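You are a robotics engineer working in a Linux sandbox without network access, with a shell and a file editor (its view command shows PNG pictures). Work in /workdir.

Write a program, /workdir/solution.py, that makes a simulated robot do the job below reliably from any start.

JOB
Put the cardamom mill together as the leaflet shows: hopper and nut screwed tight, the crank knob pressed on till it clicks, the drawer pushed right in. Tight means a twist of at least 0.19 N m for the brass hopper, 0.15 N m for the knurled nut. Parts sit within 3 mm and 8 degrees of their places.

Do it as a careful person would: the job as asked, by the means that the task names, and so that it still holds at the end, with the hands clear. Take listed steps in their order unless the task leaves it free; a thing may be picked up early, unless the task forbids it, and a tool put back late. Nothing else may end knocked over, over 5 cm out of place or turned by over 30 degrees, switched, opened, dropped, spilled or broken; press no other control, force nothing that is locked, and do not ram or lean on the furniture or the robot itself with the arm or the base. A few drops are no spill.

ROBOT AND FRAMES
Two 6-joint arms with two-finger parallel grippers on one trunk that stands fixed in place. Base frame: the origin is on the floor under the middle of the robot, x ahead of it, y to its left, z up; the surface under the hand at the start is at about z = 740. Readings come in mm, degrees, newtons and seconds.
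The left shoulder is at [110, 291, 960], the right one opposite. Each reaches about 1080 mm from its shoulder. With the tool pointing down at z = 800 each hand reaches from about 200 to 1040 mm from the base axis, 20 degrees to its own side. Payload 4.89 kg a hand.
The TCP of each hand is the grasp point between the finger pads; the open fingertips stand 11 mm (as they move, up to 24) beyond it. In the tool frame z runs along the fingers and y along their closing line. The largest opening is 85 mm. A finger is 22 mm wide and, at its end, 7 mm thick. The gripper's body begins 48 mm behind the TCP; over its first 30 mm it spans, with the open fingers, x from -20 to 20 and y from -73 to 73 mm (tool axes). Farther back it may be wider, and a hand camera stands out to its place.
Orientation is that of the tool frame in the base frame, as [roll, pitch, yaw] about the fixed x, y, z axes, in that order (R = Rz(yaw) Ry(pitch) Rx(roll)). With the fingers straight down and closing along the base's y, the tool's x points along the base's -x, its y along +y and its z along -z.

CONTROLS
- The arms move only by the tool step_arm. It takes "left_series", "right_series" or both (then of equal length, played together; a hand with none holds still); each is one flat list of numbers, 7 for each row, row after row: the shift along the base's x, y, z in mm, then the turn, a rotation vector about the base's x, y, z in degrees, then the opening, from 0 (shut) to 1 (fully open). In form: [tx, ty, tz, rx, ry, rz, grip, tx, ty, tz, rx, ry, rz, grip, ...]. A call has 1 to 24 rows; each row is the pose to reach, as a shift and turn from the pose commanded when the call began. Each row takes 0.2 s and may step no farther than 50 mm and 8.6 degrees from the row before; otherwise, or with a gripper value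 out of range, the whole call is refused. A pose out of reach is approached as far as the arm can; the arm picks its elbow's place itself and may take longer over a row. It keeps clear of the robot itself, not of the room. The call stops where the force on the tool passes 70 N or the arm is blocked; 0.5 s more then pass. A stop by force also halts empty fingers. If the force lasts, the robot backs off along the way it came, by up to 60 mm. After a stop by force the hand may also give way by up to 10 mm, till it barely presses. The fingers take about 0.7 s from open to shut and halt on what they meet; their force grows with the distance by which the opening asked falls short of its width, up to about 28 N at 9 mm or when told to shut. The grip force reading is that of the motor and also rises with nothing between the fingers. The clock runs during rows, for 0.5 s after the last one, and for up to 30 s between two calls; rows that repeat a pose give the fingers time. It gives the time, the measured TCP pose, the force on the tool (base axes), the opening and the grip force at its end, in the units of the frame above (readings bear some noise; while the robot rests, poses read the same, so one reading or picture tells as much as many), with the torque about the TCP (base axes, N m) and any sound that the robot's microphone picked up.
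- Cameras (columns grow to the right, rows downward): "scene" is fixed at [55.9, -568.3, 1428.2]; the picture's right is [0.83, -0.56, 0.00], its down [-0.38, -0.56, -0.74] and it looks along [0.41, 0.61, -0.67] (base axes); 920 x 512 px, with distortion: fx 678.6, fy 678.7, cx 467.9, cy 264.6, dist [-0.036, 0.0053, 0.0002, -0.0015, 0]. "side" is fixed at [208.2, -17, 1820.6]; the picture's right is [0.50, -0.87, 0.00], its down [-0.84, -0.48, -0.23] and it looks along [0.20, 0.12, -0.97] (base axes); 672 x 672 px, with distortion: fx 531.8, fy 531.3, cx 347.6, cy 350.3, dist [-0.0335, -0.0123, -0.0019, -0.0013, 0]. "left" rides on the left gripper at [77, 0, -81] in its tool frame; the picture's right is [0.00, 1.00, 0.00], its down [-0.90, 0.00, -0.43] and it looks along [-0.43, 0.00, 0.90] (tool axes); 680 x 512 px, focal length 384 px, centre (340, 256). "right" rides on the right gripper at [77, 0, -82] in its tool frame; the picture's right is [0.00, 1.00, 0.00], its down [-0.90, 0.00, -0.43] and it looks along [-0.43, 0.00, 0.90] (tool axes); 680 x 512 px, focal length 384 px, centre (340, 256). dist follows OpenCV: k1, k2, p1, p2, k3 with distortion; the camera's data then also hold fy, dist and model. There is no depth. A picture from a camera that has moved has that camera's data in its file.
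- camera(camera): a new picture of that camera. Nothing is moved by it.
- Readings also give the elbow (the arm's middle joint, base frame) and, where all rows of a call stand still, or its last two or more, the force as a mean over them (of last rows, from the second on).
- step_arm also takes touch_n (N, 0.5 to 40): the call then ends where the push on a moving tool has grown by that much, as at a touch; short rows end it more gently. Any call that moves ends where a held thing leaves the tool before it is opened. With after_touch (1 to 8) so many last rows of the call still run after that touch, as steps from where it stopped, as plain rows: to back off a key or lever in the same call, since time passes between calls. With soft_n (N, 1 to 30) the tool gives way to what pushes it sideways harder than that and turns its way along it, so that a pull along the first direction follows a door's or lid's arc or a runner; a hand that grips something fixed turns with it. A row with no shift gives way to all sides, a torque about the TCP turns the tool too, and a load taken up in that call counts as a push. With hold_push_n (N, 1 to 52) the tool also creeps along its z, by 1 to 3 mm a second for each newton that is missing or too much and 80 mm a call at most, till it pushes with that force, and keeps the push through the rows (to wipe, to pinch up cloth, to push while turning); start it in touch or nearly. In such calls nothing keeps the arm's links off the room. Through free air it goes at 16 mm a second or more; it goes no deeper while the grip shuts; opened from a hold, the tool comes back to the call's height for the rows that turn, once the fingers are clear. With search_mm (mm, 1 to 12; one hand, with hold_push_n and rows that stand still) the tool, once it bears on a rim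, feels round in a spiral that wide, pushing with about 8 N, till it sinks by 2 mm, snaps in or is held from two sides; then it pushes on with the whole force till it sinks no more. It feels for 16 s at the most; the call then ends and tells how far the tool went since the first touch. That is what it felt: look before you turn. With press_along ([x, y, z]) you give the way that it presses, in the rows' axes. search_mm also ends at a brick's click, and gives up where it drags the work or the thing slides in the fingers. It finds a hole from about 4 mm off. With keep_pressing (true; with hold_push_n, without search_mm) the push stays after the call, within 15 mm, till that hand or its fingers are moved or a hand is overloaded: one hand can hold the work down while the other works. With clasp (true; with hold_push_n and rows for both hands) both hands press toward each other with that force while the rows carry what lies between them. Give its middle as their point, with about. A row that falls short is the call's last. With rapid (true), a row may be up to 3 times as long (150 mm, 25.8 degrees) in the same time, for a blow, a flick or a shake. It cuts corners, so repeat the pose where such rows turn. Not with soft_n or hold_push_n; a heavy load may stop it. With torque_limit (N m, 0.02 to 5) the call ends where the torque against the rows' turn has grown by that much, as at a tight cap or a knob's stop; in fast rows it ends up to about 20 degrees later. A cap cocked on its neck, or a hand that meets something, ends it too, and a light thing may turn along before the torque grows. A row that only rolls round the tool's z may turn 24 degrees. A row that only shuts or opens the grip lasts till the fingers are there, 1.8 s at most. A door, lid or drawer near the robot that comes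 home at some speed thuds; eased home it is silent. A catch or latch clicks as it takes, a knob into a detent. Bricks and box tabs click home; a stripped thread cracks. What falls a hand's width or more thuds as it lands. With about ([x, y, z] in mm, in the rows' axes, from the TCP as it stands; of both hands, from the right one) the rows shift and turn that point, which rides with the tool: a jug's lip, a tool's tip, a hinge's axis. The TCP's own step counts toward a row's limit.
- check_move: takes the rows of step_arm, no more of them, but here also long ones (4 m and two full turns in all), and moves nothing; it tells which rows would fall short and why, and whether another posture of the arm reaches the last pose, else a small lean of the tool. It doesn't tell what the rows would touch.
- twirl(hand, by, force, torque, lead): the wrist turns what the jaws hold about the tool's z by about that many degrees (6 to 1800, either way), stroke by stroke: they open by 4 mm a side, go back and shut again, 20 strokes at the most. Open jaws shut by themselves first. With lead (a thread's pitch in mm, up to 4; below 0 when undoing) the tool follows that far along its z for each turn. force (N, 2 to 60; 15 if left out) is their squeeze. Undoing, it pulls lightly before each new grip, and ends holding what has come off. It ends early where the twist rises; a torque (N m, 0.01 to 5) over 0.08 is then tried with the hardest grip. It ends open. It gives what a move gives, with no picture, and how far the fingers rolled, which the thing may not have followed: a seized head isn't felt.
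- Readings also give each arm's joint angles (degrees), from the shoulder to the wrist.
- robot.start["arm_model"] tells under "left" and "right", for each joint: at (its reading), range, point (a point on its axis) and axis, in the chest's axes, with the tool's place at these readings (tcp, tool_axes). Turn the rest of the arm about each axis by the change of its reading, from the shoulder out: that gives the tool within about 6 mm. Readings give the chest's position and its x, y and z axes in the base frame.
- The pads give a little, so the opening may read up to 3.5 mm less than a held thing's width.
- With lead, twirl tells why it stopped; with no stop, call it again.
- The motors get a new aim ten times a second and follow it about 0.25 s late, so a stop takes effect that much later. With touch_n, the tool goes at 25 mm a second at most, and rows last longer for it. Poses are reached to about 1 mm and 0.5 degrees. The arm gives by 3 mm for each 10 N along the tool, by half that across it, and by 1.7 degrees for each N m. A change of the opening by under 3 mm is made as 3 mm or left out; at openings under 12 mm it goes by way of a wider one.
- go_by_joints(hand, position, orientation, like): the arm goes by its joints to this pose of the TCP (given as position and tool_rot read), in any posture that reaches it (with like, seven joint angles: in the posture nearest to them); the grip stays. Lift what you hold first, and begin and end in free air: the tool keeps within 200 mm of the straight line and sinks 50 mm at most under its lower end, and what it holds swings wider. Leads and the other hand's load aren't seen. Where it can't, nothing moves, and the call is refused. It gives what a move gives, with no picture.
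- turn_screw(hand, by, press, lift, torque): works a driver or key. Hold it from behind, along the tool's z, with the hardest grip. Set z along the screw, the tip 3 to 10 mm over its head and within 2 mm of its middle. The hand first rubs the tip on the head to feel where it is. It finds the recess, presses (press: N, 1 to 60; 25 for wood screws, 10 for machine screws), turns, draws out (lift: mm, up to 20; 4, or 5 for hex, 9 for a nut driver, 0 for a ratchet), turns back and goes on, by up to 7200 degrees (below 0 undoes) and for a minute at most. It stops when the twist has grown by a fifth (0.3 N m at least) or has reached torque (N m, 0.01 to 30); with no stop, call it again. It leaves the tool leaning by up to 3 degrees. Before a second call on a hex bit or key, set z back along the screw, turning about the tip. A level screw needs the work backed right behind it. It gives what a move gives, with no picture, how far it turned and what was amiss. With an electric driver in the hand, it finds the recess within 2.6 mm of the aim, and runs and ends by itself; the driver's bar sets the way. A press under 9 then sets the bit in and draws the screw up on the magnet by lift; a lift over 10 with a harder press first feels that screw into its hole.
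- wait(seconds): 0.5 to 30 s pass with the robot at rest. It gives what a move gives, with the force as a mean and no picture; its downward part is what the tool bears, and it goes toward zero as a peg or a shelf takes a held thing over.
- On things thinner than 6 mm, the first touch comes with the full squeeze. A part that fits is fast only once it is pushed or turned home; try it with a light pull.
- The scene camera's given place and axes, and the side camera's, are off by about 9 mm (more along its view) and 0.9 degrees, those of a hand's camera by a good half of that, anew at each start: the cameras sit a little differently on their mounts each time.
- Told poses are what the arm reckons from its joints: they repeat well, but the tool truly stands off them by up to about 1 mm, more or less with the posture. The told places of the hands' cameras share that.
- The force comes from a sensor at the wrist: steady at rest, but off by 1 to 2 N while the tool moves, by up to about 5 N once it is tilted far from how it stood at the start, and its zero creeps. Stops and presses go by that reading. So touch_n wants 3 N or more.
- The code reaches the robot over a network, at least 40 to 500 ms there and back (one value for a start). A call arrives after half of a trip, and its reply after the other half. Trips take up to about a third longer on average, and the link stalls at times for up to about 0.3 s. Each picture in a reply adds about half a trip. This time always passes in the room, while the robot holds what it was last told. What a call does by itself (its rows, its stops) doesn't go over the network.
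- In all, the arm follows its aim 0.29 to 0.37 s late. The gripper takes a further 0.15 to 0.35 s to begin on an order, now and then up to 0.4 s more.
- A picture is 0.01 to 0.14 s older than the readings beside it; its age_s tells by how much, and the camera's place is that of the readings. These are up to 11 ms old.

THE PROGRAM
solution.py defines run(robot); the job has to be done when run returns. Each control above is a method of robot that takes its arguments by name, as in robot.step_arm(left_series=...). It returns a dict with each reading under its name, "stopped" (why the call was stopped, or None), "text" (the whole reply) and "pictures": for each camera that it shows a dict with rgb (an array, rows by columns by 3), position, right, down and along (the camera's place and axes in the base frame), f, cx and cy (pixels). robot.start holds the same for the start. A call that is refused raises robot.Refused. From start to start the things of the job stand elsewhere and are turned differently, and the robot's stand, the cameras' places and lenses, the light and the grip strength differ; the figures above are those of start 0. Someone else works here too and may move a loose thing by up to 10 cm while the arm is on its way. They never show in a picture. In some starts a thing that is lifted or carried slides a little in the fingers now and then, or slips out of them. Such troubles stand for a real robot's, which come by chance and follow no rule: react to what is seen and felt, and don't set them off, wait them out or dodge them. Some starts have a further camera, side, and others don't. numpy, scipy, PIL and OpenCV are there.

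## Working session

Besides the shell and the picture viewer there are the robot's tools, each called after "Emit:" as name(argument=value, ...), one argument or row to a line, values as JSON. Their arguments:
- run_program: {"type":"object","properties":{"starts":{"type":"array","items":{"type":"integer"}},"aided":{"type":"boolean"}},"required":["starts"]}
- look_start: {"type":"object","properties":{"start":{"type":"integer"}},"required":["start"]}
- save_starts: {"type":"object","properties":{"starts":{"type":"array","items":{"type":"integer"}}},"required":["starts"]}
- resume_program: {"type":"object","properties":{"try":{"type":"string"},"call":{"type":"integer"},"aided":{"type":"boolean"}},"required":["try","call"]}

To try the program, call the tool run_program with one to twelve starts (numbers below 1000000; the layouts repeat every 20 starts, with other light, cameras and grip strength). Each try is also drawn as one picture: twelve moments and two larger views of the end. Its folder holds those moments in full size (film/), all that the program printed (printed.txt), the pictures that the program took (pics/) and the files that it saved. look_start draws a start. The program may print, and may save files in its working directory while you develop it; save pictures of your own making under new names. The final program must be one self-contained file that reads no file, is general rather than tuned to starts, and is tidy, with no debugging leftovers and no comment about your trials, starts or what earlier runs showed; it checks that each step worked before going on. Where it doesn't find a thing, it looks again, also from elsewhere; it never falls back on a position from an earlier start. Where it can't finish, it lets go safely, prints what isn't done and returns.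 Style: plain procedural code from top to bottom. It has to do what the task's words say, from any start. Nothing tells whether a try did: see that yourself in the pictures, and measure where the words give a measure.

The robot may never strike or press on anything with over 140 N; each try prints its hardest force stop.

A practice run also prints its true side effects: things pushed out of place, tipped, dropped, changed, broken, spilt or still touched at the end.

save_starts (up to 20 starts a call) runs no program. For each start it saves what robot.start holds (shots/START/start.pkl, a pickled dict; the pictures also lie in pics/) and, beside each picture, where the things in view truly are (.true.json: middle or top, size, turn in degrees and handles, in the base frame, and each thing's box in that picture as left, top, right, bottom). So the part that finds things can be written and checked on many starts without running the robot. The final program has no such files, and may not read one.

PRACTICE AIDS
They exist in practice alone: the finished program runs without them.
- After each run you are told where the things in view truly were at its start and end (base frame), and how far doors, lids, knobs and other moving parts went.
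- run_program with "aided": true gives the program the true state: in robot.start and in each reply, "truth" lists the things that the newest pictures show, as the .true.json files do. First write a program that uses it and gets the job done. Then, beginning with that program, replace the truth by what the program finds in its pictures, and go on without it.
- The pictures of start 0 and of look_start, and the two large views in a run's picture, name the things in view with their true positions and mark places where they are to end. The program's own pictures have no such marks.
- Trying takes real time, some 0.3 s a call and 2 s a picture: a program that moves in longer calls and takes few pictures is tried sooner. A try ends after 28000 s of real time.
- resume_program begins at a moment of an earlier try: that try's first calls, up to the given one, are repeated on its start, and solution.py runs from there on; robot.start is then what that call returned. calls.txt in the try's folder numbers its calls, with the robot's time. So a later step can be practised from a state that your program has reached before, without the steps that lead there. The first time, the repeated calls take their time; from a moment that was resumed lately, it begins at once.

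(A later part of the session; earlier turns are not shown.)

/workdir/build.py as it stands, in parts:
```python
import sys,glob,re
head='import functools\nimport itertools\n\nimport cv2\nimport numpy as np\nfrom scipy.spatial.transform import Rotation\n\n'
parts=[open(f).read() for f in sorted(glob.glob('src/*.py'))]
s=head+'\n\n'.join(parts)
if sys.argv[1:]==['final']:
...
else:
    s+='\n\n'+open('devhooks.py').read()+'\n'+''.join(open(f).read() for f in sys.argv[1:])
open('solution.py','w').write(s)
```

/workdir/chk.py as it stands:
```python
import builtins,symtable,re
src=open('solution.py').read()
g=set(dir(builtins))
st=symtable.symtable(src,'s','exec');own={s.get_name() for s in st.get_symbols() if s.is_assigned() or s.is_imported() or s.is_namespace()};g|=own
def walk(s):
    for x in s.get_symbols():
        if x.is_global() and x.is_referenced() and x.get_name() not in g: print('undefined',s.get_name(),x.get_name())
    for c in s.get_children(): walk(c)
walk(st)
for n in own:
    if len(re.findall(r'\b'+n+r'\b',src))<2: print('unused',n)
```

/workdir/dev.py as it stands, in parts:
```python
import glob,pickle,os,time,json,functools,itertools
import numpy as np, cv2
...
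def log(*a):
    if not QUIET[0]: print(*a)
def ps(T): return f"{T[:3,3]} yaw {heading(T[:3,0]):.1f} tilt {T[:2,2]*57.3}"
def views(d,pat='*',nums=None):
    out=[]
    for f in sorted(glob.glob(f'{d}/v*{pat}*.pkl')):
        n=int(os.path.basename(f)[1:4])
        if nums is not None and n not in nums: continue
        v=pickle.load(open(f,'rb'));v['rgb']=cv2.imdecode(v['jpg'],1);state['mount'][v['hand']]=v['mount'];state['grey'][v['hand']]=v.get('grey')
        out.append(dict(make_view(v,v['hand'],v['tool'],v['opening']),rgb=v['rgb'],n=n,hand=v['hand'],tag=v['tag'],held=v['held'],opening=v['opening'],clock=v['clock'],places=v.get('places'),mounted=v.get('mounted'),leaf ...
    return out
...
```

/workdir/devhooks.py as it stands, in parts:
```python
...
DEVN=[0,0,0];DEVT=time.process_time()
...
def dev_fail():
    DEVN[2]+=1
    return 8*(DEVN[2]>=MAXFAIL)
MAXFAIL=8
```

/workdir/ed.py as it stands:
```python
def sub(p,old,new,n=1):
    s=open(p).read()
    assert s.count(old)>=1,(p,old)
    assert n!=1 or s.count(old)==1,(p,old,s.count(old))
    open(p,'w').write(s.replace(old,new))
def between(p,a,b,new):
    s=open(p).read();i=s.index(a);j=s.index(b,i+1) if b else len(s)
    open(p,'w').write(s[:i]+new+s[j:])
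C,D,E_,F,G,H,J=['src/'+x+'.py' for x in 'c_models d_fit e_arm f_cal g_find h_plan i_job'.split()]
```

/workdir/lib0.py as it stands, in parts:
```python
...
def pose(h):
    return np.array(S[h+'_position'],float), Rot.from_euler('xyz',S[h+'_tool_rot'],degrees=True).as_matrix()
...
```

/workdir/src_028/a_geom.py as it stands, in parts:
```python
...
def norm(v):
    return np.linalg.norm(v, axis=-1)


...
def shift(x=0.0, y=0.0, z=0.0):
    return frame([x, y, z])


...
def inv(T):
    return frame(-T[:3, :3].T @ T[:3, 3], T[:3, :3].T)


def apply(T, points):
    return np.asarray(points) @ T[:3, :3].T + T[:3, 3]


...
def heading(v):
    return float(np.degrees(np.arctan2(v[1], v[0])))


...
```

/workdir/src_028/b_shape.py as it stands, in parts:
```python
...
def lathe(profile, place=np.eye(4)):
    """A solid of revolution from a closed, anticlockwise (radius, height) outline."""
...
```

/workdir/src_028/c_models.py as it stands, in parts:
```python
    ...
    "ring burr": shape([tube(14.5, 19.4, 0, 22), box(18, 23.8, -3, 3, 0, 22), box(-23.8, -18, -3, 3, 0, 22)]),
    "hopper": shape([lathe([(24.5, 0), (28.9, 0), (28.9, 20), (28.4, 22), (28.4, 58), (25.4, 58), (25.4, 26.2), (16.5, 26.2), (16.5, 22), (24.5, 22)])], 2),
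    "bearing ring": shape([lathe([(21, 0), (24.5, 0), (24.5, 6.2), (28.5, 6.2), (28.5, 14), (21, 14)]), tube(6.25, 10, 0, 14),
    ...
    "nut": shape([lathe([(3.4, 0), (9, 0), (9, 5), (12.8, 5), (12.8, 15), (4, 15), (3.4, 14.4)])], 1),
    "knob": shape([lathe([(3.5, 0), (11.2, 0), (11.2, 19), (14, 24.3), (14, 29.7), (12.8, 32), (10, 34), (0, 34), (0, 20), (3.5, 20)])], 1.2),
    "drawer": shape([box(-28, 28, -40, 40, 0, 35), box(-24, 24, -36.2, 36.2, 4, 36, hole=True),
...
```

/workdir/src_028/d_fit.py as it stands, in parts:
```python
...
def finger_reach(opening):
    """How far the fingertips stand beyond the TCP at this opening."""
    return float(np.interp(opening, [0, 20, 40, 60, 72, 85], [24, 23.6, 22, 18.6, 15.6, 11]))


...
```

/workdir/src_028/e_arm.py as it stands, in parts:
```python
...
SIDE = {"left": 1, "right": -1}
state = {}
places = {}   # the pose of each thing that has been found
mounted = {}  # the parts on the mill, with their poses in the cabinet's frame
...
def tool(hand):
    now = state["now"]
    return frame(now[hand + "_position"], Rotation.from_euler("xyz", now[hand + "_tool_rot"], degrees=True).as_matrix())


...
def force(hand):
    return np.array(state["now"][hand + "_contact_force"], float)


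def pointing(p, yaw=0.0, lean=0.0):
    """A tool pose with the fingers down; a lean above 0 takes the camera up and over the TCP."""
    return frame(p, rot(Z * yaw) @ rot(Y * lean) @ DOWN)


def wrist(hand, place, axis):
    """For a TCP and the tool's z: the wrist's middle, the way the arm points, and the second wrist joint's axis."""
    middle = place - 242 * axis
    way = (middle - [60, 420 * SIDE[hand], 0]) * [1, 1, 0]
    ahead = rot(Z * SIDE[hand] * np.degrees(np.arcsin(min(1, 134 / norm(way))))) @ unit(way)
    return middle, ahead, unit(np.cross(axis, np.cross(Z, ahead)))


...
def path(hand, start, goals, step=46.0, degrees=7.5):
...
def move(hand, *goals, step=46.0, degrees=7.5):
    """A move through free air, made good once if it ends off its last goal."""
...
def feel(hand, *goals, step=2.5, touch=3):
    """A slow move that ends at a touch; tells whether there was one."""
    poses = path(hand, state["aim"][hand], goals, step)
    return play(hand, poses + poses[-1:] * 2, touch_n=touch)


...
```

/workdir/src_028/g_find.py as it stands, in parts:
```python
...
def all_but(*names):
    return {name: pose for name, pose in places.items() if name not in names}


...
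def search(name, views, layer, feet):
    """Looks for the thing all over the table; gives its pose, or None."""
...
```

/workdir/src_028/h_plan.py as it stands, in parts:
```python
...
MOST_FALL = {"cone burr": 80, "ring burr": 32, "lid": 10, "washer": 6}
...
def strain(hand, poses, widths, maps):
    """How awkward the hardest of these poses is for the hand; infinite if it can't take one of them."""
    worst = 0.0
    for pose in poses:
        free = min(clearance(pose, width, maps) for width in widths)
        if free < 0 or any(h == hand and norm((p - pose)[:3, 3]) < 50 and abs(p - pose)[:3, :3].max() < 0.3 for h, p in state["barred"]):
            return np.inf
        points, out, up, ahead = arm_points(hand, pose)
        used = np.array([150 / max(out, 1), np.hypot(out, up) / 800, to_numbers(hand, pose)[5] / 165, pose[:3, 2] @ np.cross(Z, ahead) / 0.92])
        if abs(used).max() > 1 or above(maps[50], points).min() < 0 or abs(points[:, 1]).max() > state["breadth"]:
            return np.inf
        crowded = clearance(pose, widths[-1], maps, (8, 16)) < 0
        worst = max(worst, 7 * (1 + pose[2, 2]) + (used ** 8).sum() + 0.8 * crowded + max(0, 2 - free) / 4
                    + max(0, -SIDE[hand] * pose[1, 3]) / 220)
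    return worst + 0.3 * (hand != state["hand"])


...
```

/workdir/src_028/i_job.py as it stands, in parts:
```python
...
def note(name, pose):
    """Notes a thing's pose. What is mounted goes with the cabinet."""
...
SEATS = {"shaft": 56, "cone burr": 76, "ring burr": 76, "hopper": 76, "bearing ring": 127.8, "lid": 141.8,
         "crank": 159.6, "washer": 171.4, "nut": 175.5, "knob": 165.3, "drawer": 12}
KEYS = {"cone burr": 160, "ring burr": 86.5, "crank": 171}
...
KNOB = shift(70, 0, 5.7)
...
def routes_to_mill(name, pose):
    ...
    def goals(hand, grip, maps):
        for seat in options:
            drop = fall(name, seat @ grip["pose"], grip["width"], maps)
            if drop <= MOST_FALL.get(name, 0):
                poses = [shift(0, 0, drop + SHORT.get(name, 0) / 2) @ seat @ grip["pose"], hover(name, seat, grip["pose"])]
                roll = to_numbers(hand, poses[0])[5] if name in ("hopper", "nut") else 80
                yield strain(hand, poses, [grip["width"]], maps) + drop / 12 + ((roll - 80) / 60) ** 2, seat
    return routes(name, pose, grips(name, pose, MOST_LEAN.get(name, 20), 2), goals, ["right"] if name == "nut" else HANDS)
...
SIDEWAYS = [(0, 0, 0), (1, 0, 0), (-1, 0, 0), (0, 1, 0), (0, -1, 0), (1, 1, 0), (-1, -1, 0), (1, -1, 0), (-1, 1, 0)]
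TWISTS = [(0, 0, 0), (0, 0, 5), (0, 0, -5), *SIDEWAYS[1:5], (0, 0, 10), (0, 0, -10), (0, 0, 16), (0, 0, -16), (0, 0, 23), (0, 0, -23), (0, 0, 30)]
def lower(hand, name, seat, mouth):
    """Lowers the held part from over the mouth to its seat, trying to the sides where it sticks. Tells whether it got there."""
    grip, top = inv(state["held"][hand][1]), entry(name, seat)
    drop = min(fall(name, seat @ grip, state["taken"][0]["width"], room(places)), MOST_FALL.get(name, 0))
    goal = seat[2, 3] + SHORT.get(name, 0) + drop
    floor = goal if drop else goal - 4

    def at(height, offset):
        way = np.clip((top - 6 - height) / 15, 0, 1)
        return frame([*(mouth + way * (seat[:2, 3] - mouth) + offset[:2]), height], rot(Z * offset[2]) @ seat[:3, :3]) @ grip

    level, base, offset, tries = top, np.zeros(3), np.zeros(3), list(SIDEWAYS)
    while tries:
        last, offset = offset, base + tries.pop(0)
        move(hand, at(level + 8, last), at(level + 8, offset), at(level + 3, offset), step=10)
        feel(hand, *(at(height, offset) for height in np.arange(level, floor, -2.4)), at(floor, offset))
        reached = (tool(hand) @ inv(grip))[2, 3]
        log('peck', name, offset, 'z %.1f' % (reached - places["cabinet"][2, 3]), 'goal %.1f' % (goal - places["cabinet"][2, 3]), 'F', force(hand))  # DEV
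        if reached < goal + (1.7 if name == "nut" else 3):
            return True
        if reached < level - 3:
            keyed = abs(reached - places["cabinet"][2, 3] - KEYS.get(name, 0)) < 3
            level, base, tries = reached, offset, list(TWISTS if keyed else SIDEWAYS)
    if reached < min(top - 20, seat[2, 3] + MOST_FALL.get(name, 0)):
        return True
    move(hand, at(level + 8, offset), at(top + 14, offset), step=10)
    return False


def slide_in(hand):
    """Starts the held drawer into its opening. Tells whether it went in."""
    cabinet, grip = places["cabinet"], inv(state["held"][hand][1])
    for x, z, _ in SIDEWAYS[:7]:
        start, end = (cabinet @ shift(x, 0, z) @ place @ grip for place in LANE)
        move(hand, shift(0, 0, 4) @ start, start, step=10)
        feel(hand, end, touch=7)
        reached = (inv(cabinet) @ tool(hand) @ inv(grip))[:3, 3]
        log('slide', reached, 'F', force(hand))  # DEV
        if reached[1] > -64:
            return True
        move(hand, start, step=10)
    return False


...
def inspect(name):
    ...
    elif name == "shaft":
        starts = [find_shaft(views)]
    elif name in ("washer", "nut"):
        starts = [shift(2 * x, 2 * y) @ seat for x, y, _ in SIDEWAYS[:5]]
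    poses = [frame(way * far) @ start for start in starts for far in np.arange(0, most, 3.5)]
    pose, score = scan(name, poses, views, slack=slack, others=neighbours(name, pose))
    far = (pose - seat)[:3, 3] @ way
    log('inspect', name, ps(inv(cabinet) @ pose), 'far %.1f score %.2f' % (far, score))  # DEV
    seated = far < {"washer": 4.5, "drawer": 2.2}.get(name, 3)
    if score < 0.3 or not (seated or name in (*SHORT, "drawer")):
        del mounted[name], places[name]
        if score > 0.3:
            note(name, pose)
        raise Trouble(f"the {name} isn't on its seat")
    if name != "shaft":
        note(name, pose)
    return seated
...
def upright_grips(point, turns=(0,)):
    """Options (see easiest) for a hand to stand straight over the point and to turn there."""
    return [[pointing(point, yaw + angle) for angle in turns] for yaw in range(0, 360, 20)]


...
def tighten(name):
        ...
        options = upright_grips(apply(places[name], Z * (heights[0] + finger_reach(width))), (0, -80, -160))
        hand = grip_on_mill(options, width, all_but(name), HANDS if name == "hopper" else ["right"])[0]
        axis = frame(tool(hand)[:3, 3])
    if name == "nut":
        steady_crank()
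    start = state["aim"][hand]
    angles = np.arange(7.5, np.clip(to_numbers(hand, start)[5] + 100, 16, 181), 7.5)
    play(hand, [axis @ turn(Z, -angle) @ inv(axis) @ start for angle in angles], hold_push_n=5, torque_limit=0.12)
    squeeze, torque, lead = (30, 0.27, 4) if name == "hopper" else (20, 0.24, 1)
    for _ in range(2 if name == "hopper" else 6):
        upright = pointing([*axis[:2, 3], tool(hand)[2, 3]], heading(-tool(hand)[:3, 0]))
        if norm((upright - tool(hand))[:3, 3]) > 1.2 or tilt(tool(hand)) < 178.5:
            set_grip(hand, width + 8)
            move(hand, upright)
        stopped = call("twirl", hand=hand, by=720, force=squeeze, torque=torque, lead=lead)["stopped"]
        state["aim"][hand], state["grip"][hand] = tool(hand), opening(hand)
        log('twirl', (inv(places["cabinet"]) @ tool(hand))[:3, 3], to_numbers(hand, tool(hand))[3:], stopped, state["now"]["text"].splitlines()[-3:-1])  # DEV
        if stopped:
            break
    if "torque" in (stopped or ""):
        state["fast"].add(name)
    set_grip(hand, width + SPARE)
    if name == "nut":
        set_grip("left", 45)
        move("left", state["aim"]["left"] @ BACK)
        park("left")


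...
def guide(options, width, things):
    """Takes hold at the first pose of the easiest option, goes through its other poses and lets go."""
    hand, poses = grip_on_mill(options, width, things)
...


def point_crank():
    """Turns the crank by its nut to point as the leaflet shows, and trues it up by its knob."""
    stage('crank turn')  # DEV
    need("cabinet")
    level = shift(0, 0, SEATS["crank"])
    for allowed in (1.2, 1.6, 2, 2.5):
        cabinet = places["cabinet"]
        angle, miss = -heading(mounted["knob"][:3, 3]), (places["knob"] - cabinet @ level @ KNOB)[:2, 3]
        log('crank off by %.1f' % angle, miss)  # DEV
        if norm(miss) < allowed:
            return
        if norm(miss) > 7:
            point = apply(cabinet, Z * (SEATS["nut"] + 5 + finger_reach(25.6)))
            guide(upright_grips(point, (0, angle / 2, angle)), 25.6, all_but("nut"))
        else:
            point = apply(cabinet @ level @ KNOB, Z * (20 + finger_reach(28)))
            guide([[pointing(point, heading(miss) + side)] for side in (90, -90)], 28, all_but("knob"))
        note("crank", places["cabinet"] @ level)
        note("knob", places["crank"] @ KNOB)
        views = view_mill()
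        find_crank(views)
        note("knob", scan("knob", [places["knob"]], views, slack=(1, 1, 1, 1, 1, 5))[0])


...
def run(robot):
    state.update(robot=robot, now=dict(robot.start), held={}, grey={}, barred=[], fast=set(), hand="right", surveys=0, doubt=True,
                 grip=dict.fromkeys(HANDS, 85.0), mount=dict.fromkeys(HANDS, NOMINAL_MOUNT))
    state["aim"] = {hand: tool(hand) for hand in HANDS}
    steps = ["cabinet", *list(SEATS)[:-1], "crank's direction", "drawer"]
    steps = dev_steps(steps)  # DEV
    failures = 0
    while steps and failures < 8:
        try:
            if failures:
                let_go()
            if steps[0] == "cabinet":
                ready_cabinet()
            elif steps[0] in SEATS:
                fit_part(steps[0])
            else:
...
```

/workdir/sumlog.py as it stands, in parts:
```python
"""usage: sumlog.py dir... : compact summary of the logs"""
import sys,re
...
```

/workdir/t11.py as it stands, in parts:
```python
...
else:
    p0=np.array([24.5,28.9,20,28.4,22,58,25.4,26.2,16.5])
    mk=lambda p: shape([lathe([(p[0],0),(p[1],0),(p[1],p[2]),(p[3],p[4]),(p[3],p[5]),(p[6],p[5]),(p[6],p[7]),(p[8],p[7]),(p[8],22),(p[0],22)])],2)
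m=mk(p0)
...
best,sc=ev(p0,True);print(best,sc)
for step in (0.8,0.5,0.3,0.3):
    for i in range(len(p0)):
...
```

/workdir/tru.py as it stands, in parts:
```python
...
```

View /tmp/o.png

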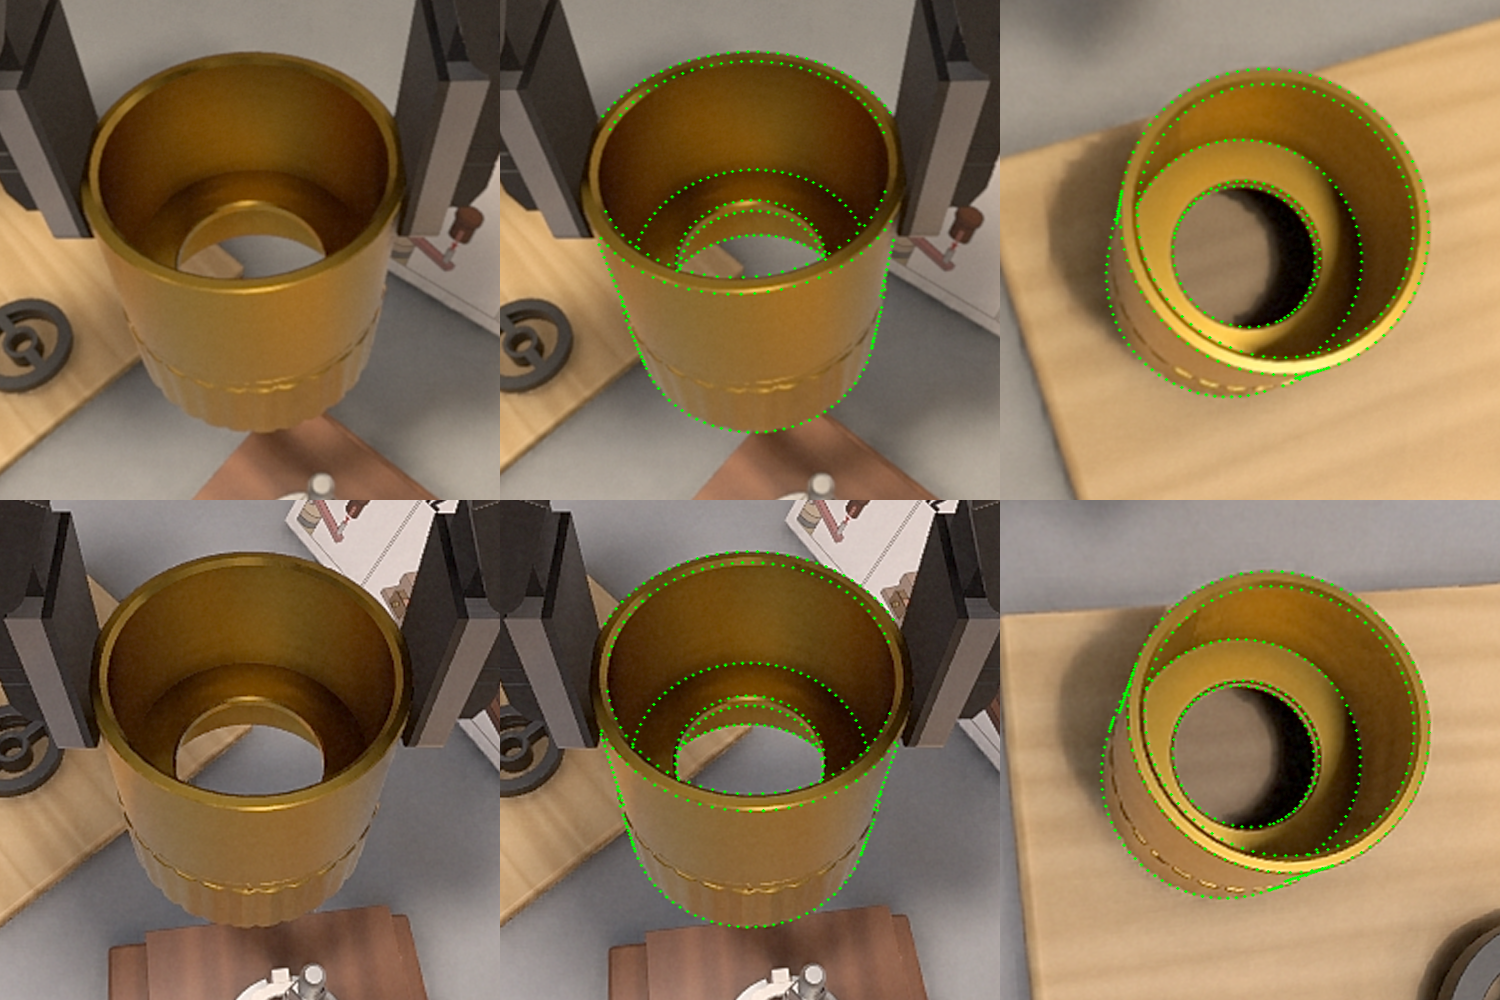

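```bash
cd /workdir && python3 - <<'E'
s=open('t11.py').read()
s=s.replace("p0=np.array([24.5,28.9,20,28.4,22,58,25.4,26.2,16.5])","p0=np.array([25.3,29.15,20,28.4,22,57,25.4,26,16,27.5,58])")
s=s.replace("(p[3],p[5]),(p[6],p[5]),(p[6],p[7])","(p[3],p[5]),(p[9],p[10]),(p[6],p[10]),(p[6],p[7])")
s=s.replace("(0.8,0.5,0.3,0.3)","(0.4,0.3,0.2,0.2)")
open('t11b.py','w').write(s)
E
export OMP_NUM_THREADS=1 OPENBLAS_NUM_THREADS=1; python3 t11b.py hopper
```

```text
16
0.566896726755745 [0.54 0.54 0.56 0.57 0.62 0.61 0.46 0.55 0.61 0.63 0.52 0.55 0.54 0.57 0.59 0.62]
0.4 [25.3  28.95 20.   28.4  22.   57.4  25.4  26.   16.   27.5  57.6 ] 0.6106493211400688 [0.67 0.5  0.66 0.54 0.72 0.65 0.61 0.51 0.7  0.61 0.61 0.5  0.66 0.52 0.69 0.63]
0.3 [25.6 29.1 20.  28.4 22.  57.7 25.4 26.3 16.3 27.5 57.3] 0.6794508340363132 [0.71 0.62 0.71 0.64 0.76 0.73 0.67 0.55 0.74 0.7  0.66 0.63 0.69 0.64 0.72 0.72]
0.2 [25.4 29.1 20.  28.4 22.  57.9 25.4 26.5 16.3 27.5 57.3] 0.6898886193076381 [0.71 0.63 0.71 0.67 0.77 0.75 0.68 0.55 0.74 0.74 0.66 0.64 0.7  0.65 0.73 0.72]
0.2 [25.6 29.1 20.  28.4 22.  57.9 25.4 26.5 16.3 27.5 57.3] 0.6921080581019183 [0.71 0.64 0.71 0.67 0.77 0.74 0.68 0.57 0.75 0.73 0.66 0.65 0.7  0.65 0.73 0.73]
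```

```bash
cd /workdir && python3 - <<'E'
s=open('t11b.py').read()
s=s.replace("p0=np.array([25.3,29.15,20,28.4,22,57,25.4,26,16,27.5,58])","p0=np.array([25.4,29.1,20,28.4,22,57.9,25.4,26.5,16.3,27.5,57.2])")
s=s.replace("(p[9],p[10]),(p[6],p[10])","(p[6],p[10])")
s=s.replace("(0.4,0.3,0.2,0.2)","(0.3,0.2)")
open('t11b.py','w').write(s)
E
export OMP_NUM_THREADS=1 OPENBLAS_NUM_THREADS=1; python3 t11b.py hopper; grep -n -i "check" -A1 runs/028_start48/log.txt | cut -c1-330 | head; python3 - <<'E'
import sys
sys.path.insert(0,'/workdir')
from dev import *
v=views('runs/028_start48',nums=[42,43,44])
for x in v: print(x['hand'],x['tag'],x['tool'][:3,3],wrist(x['hand'],x['tool'][:3,3],x['tool'][:3,2])[0])
print(ps(v[0]['places']['bearing ring']))
E
```

```text
16
0.6952807269858605 [0.71 0.63 0.71 0.66 0.77 0.75 0.68 0.63 0.74 0.74 0.66 0.64 0.7  0.65 0.73 0.72]
0.3 [25.4 29.1 20.  28.4 22.  57.9 25.4 26.5 16.3 27.5 57.2] 0.6953429151338012 [0.71 0.63 0.71 0.66 0.77 0.75 0.68 0.63 0.74 0.74 0.66 0.65 0.7  0.65 0.73 0.72]
0.2 [25.6 29.1 20.  28.4 22.  57.9 25.4 26.5 16.3 27.5 57.2] 0.6981175100338386 [0.71 0.64 0.72 0.67 0.77 0.74 0.68 0.64 0.74 0.74 0.67 0.65 0.7  0.66 0.73 0.73]
92:[374 v41 c97] check right hand would fall short: row 15, 16, 17, 18 (row 15: the arm would meet the other arm; short by 43.0 mm and 0.0 degrees; no clear posture reaches the last pose from here; it does with the tool turned by [-3.0, 30.0, 0.0] degrees about the base axes)
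93-[374 v41 c97] TROUBLE bearing ring the right arm can't get there
--
95:[374 v41 c97] check right hand would fall short: row 19 (row 19: the arm would meet the other arm; short by 35.0 mm and 0.0 degrees; no clear posture reaches the last pose from here; it does with the tool turned by [9.0, 12.0, 0.0] degrees about the base axes)
96-[374 v41 c97] TROUBLE bearing ring the right arm can't get there
--
98:[374 v41 c97] check right hand would fall short: row 17, 18 (row 17: the arm would meet the other arm; short by 6.0 mm and 0.0 degrees; no clear posture reaches the last pose from here; it does with the tool turned by [-2.0, 15.0, 0.0] degrees about the base axes)
99-[374 v41 c97] TROUBLE bearing ring the right arm can't get there
--
101:[374 v41 c97] check right hand would fall short: row 15, 16, 17, 18 (row 15: the arm would meet the other arm; short by 47.0 mm and 0.0 degrees; no clear posture reaches the last pose from here; it does with the tool turned by [19.0, 23.0, 0.0] degrees about the base axes)
right bearing_ring_pick [262.8 404.7 936.2] [ 263.4   402.06 1178.18]
right bearing_ring_pick [295.8 301.6 845.2] [ 294.15  300.21 1087.19]
right bearing_ring_pick [273.  344.4 823.7] [ 273.36  345.17 1065.7 ]
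[273.07 345.9  746.48] yaw -97.1 tilt [-0.07 -0.48]
```

```bash
cd /workdir && python3 - <<'E'
from ed import *
sub(C,'lathe([(24.5, 0), (28.9, 0), (28.9, 20), (28.4, 22), (28.4, 58), (25.4, 58), (25.4, 26.2), (16.5, 26.2), (16.5, 22), (24.5, 22)])], 2),',
      'lathe([(25.4, 0), (29.1, 0), (29.1, 20), (28.4, 22), (28.4, 57.9), (25.4, 57.2), (25.4, 26.5), (16.3, 26.5),\n                            (16.3, 22), (25.4, 22)])], 2),')
sub(C,'(11.2, 19), (14, 24.3), (14, 29.7), (12.8, 32), (10, 34), (0, 34), (0, 20), (3.5, 20)])], 1.2),',
      '(11.2, 19), (13.75, 24.9), (13.75, 29.7), (12.5, 32), (9.5, 33.7), (0, 33.7),\n                          (0, 20), (3.5, 20)])], 1.2),')
# strain: other arm's base
sub(H,'''        worst = max(worst, 7 * (1 + pose[2, 2]) + (used ** 8).sum() + 0.8 * crowded + max(0, 2 - free) / 4
                    + max(0, -SIDE[hand] * pose[1, 3]) / 220)''',
'''        across = max(0, -SIDE[hand] * pose[1, 3]) / 220 + (320 / norm((pose[:3, 3] - 242 * pose[:3, 2])[:2] - [60, -420 * SIDE[hand]])) ** 8
        worst = max(worst, 7 * (1 + pose[2, 2]) + (used ** 8).sum() + 0.8 * crowded + max(0, 2 - free) / 4 + across)''')
sub(J,'+ drop / 12 + ((roll','+ 4 * drop / MOST_FALL.get(name, 1) + ((roll')
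sub(J,'{"washer": 4.5, "drawer": 2.2}','{"crank": 4.5, "washer": 4.5, "drawer": 2.2}')
between(J,'    level, base, offset, tries = top','def slide_in','''    def sink(height, offset):
        """Goes down to a touch, and on from there for as long as the part gives way."""
        for touch in (3, 6, 6, 6):
            feel(hand, *(at(level, offset) for level in np.arange(height - 1, floor, -2.4)), at(floor, offset), touch=touch)
            before, height = height, (tool(hand) @ inv(grip))[2, 3]
            log('peck', name, offset, touch, 'z %.1f' % (height - places["cabinet"][2, 3]), 'goal %.1f' % (goal - places["cabinet"][2, 3]), 'F', force(hand))  # DEV
            if height < enough or touch > 3 and height > before - 0.8:
                break
            offset = offset + (tool(hand) - at(height, offset))[:3, 3] * [1, 1, 0]
        return height

    level, base, offset, tries = top, np.zeros(3), np.zeros(3), [*SIDEWAYS, (0, 0, 0)]
    while tries:
        last, offset = offset, base + tries.pop(0)
        move(hand, at(level + 8, last), at(level + 8, offset), at(level + 3, offset), step=10)
        reached = sink(level + 1, offset)
        if reached < enough:
            return True
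        if reached < level - 3:
            keyed = abs(reached - places["cabinet"][2, 3] - KEYS.get(name, 0)) < 3
            level, base, tries = reached, offset, [*(TWISTS if keyed else SIDEWAYS)[1:], (0, 0, 0)]
    if reached < min(top - 20, seat[2, 3] + MOST_FALL.get(name, 0)):
        return True
    move(hand, at(level + 8, offset), at(top + 14, offset), step=10)
    return False


''')
sub(J,'    floor = goal if drop else goal - 4\n','    floor, enough = goal if drop else goal - 4, goal + (1.7 if name == "nut" else 3)\n')
sub(J,'(30, 0.27, 4) if name == "hopper" else (20, 0.24, 1)','(30, 0.27, 4) if name == "hopper" else (20, 0.22, 1)')
sub(J,'''    if "torque" in (stopped or ""):
        state["fast"].add(name)
''','''    slipped = re.search(r"at about ([\\d.]+) N m", stopped or "")
    if "torque" in (stopped or "") or slipped and float(slipped[1]) > torque - 0.04:
        state["fast"].add(name)
''')
sub('build.py',"import itertools\\n","import itertools\\nimport re\\n")
sub('dev.py',"functools,itertools","functools,itertools,re")
between(J,'    level = shift(0, 0, SEATS["crank"])\n    for allowed','        note("crank", places["cabinet"] @ level)','''    level = shift(0, 0, SEATS["crank"])
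    for allowed in (1.2, 1.6, 2, 2.5):
        cabinet = places["cabinet"]
        angle, miss = -heading(mounted["knob"][:3, 3]), (mounted["knob"] - KNOB)[:2, 3]
        log('crank off by %.1f' % angle, miss)  # DEV
        if norm(miss * [0.6, 1]) < allowed:
            return
        # The crank's weight leans the shaft in its play, so the hand sets it a little the other way.
        if norm(miss) > 7:
            point = apply(cabinet, [-1, 0, SEATS["nut"] + 5 + finger_reach(25.6)])
            guide(upright_grips(point, (0, angle / 2, angle)), 25.6, all_but("nut"))
        else:
            point = apply(cabinet @ level @ KNOB, [-1.5, 0, 20 + finger_reach(28)])
            guide([[pointing(point, heading(cabinet[:2, :2] @ miss) + side)] for side in (90, -90)], 28, all_but("knob"))
''')
sub(J,'while steps and failures < 8:','while steps and failures < 12:')
sub('devhooks.py','return 8*(DEVN[2]>=MAXFAIL)\nMAXFAIL=8','return 12*(DEVN[2]>=MAXFAIL)\nMAXFAIL=10')
sub('sumlog.py',"out.append('z'+re.search(r'z (\\S+)',r).group(1))","out.append(('z' if '] 3 z' in r else '>')+re.search(r'z (\\S+)',r).group(1))")
E
python3 build.py && python3 chk.py; cat t9.py; export OMP_NUM_THREADS=1 OPENBLAS_NUM_THREADS=1; (python3 t9.py 0 1 2 3 4 5 6 7 8 9 > o1.txt 2>&1 &); time python3 t9.py 10 11 12 13 14 15 16 17 18 19 > o2.txt 2>&1; sleep 10; cat o1.txt o2.txt | cut -c1-420
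```

```text
unused run
unused os
unused json
from dev import *
import sys
QUIET[0]=1
for i in map(int,sys.argv[1:]):
    t0=time.time();P,SHAPES['leaflet'],_,_=pickle.load(open(f'places{i}.pkl','rb'));places.clear();places.update(P);mounted.clear()
    state['breadth']=max([600] + [abs(places[name][1, 3]) + 390 for name in FURNITURE if name in places])
    C=places['cabinet'];G=place_for_cabinet();out=f'{i}: '
    if G is not None: out+='SHIFT '+ps(inv(C)@G)[:30];C=places['cabinet']=G
    for n in SEATS:
        try:
            for k in range(3):
                hand,g,goal,direct=choose_route(n);state['hand']=hand;grip=g['pose']
                a,b=to_numbers(hand,places[n]@grip),to_numbers(hand,goal@grip)
                out+=f" | {n[:4]} {hand[0]}{'' if direct else ' STAGE'} {norm(a[3:5]):.0f}/{norm(b[3:5]):.0f}"+(f" c{g['cost']}" if g['cost']>.3 else '')
                if direct:
                    d=fall(n,goal@grip,g['width'],room(all_but(n)))
                    if d>3: out+=f' f{d:.0f}'
                places[n]=goal
                if direct: break
        except Trouble as e: out+=f' | {e}';places[n]=seats(n)[0]
        mounted[n]=inv(C)@places[n]
        if n=='knob':
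            A=C@turn(Z,heading(C[:3,0])-heading(places['crank'][:3,0]))@inv(C)
            crank=places['crank'];poses=[pointing(apply(crank, [62, 0, 4]), heading(crank[:3, 0]), lean) @ shift(0, 0, -23) for lean in (60, 52,45)]
            out+=' fork '+''.join('+' if easiest([[pose, pose @ BACK]], [45], all_but("crank","knob"), ["left"])[0] else '-' for pose in poses)
            for m in('crank','knob'): places[m]=A@places[m]
    h,p=easiest(pushes(C,52),[0],all_but('drawer'));out+=f" push {h} {norm(to_numbers(h,p[0])[3:5]) if h else -1:.0f}"
    print(out,'%.0fs'%(time.time()-t0),flush=True)
0:  | shaf r 0/0 | cone r 0/0 f26 | ring l 30/30 | hopp l 1/0 | bear l 1/0 | lid l 10/10 | cran r 8/10 | wash r 2/0 | nut r 2/0 | knob r 0/0 fork +++ | draw l 30/30 push left 10 7s
1:  | shaf l 0/0 | cone r 1/0 f26 | ring l 30/30 | hopp l 1/0 | bear l 1/0 | lid l 0/0 | cran r 5/10 | wash r 8/0 | nut r 1/0 | knob r 44/40 fork +++ | draw r 10/10 push left 10 5s
2:  | shaf r 0/0 | cone r STAGE 48/50 c0.6 | cone r 0/0 f26 | ring l 30/30 | hopp l 15/0 | bear l 1/0 | lid l 0/0 | cran r 8/0 | wash r 3/0 | nut r 4/0 | knob r 0/0 fork +++ | draw l 10/10 push right 10 8s
3: SHIFT [-0. 40.  0.] yaw -12.0 tilt [ | shaf r 0/0 | cone r 0/0 f26 | ring l 30/30 | hopp l 1/0 | bear l 1/0 | lid l 1/0 | cran r 21/20 c1.0 | wash r 1/0 | nut r 0/0 | knob r STAGE 45/70 | knob r 0/0 fork +++ | draw l STAGE 0/0 | draw r 0/0 push right 10 9s
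4:  | shaf r 0/0 | cone r 2/0 f26 | ring l 15/30 | hopp l 1/0 | bear l 0/0 | lid l 1/0 | cran r 10/10 c1.0 | wash r 2/0 | nut r 2/0 | knob r STAGE 42/70 | knob r 0/0 fork +++ | draw l 10/10 push left 10 8s
5:  | shaf r 0/0 | cone r 1/0 f26 | ring l 30/30 | hopp l 1/0 | bear l 1/0 | lid l 1/0 | cran r 2/10 | wash r 3/0 | nut r 2/0 | knob r 23/60 fork +++ | draw r 10/10 push right 10 4s
6:  | shaf r 0/0 | cone r 1/0 f26 | ring l 30/30 | hopp l 10/0 | bear l 1/0 | lid l 17/0 | cran r 8/0 | wash r 3/0 | nut r 2/0 | knob r 0/0 fork +++ | draw r 10/10 push right 10 7s
7:  | shaf r 0/0 | cone r 0/0 f26 | ring l 29/30 | hopp l 1/0 | bear l 1/0 | lid l 1/0 | cran r 0/0 | wash r 3/0 | nut r 2/0 | knob r 44/40 fork +++ | draw l 10/10 push left 10 5s
8: SHIFT [-0. 20.  0.] yaw -12.0 tilt [ | shaf l 0/0 | cone r 1/0 f26 | ring l 30/30 | hopp l 0/0 | bear r 10/10 | lid l 1/0 | cran r 1/0 c1.0 | wash r 1/0 | nut r 2/0 | knob r 23/60 fork +++ | draw l 9/0 push left 10 5s
9:  | shaf r 0/0 | cone r 1/0 f26 | ring l 30/30 | hopp l 1/0 | bear l 0/0 | lid l 0/0 | cran r 0/0 | wash r 3/0 | nut r 1/0 | knob r 23/60 c0.6 fork +++ | draw r 10/10 push right 10 4s
10:  | shaf r 0/0 | cone r 3/30 | ring l 30/30 | hopp l 1/0 | bear l 1/0 | lid l 0/0 | cran r 20/20 c1.0 | wash r 2/0 | nut r 2/0 | knob r 46/40 fork +++ | draw r 0/0 push right 10 5s
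11:  | shaf r 0/0 | cone r 1/0 f26 | ring l 30/30 | hopp l 1/0 | bear l 0/0 | lid l 0/0 | cran r 9/0 c0.5 | wash r 6/0 | nut r 1/0 | knob r 1/0 fork +++ | draw r 10/10 push right 10 7s
12:  | shaf r 0/0 | cone r 0/0 f26 | ring l 30/30 | hopp l 1/0 | bear l 0/0 | lid l 12/0 | cran r 10/10 c1.0 | wash r 5/0 | nut r 2/0 | knob r 43/40 fork +++ | draw l 10/10 push left 10 5s
13:  | shaf r 0/0 | cone r 0/0 f26 | ring l 19/30 | hopp l 16/0 | bear l 2/0 | lid l 0/0 | cran r 0/0 | wash r 7/0 | nut r 4/0 | knob r 35/50 fork +++ | draw l 10/10 push left 10 5s
14:  | shaf r 0/0 | cone r STAGE 39/60 c0.6 | cone r 0/0 f26 | ring l 17/30 | hopp l 1/0 | bear l 0/0 | lid l 0/0 | cran r 1/0 c1.0 | wash r 4/0 | nut r 1/0 | knob r 0/0 fork +++ | draw l 0/0 push left 10 8s
15:  | shaf l 0/0 | cone r 1/0 f26 | ring l 30/30 | hopp l 1/0 | bear l 1/0 | lid l 8/10 | cran r 3/0 | wash r 2/0 | nut r 2/0 | knob r 2/0 fork +++ | draw r 0/0 push left 10 7s
16:  | shaf r 0/0 | cone r 1/0 f26 | ring r 30/30 | hopp l 19/0 | bear l 1/0 | lid l 0/0 | cran r 7/0 c1.0 | wash r 5/0 | nut r 2/0 | knob r 24/60 c0.6 fork +++ | draw r 10/10 push right 10 5s
17:  | shaf r 0/0 | cone r 0/0 f26 | ring l 32/30 | hopp l 10/0 | bear l 0/0 | lid l 12/0 | cran r 0/0 c1.0 | wash r 1/0 | nut r 1/0 | knob l 24/60 c1.2 fork +++ | draw l 10/10 push left 10 4s
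18:  | shaf r 0/0 | cone r STAGE 47/50 c1.45 | cone r 0/0 f26 | ring r 16/30 | hopp l 0/0 | bear l 0/0 | lid l 18/0 | cran r 0/0 | wash r 1/0 | nut r 4/0 | knob r STAGE 11/70 | knob r 0/0 fork +++ | draw r 10/10 push right 10 10s
19:  | shaf r 10/10 | cone r 10/10 f26 | ring l 30/30 | hopp l 1/0 | bear l 21/0 | lid l 0/0 | cran r 1/0 | wash r 1/0 | nut r 2/0 | knob r 34/50 fork +++ | draw r 10/10 push right 10 5s
real	1m1.987s
user	1m1.118s
sys	0m0.628s
```

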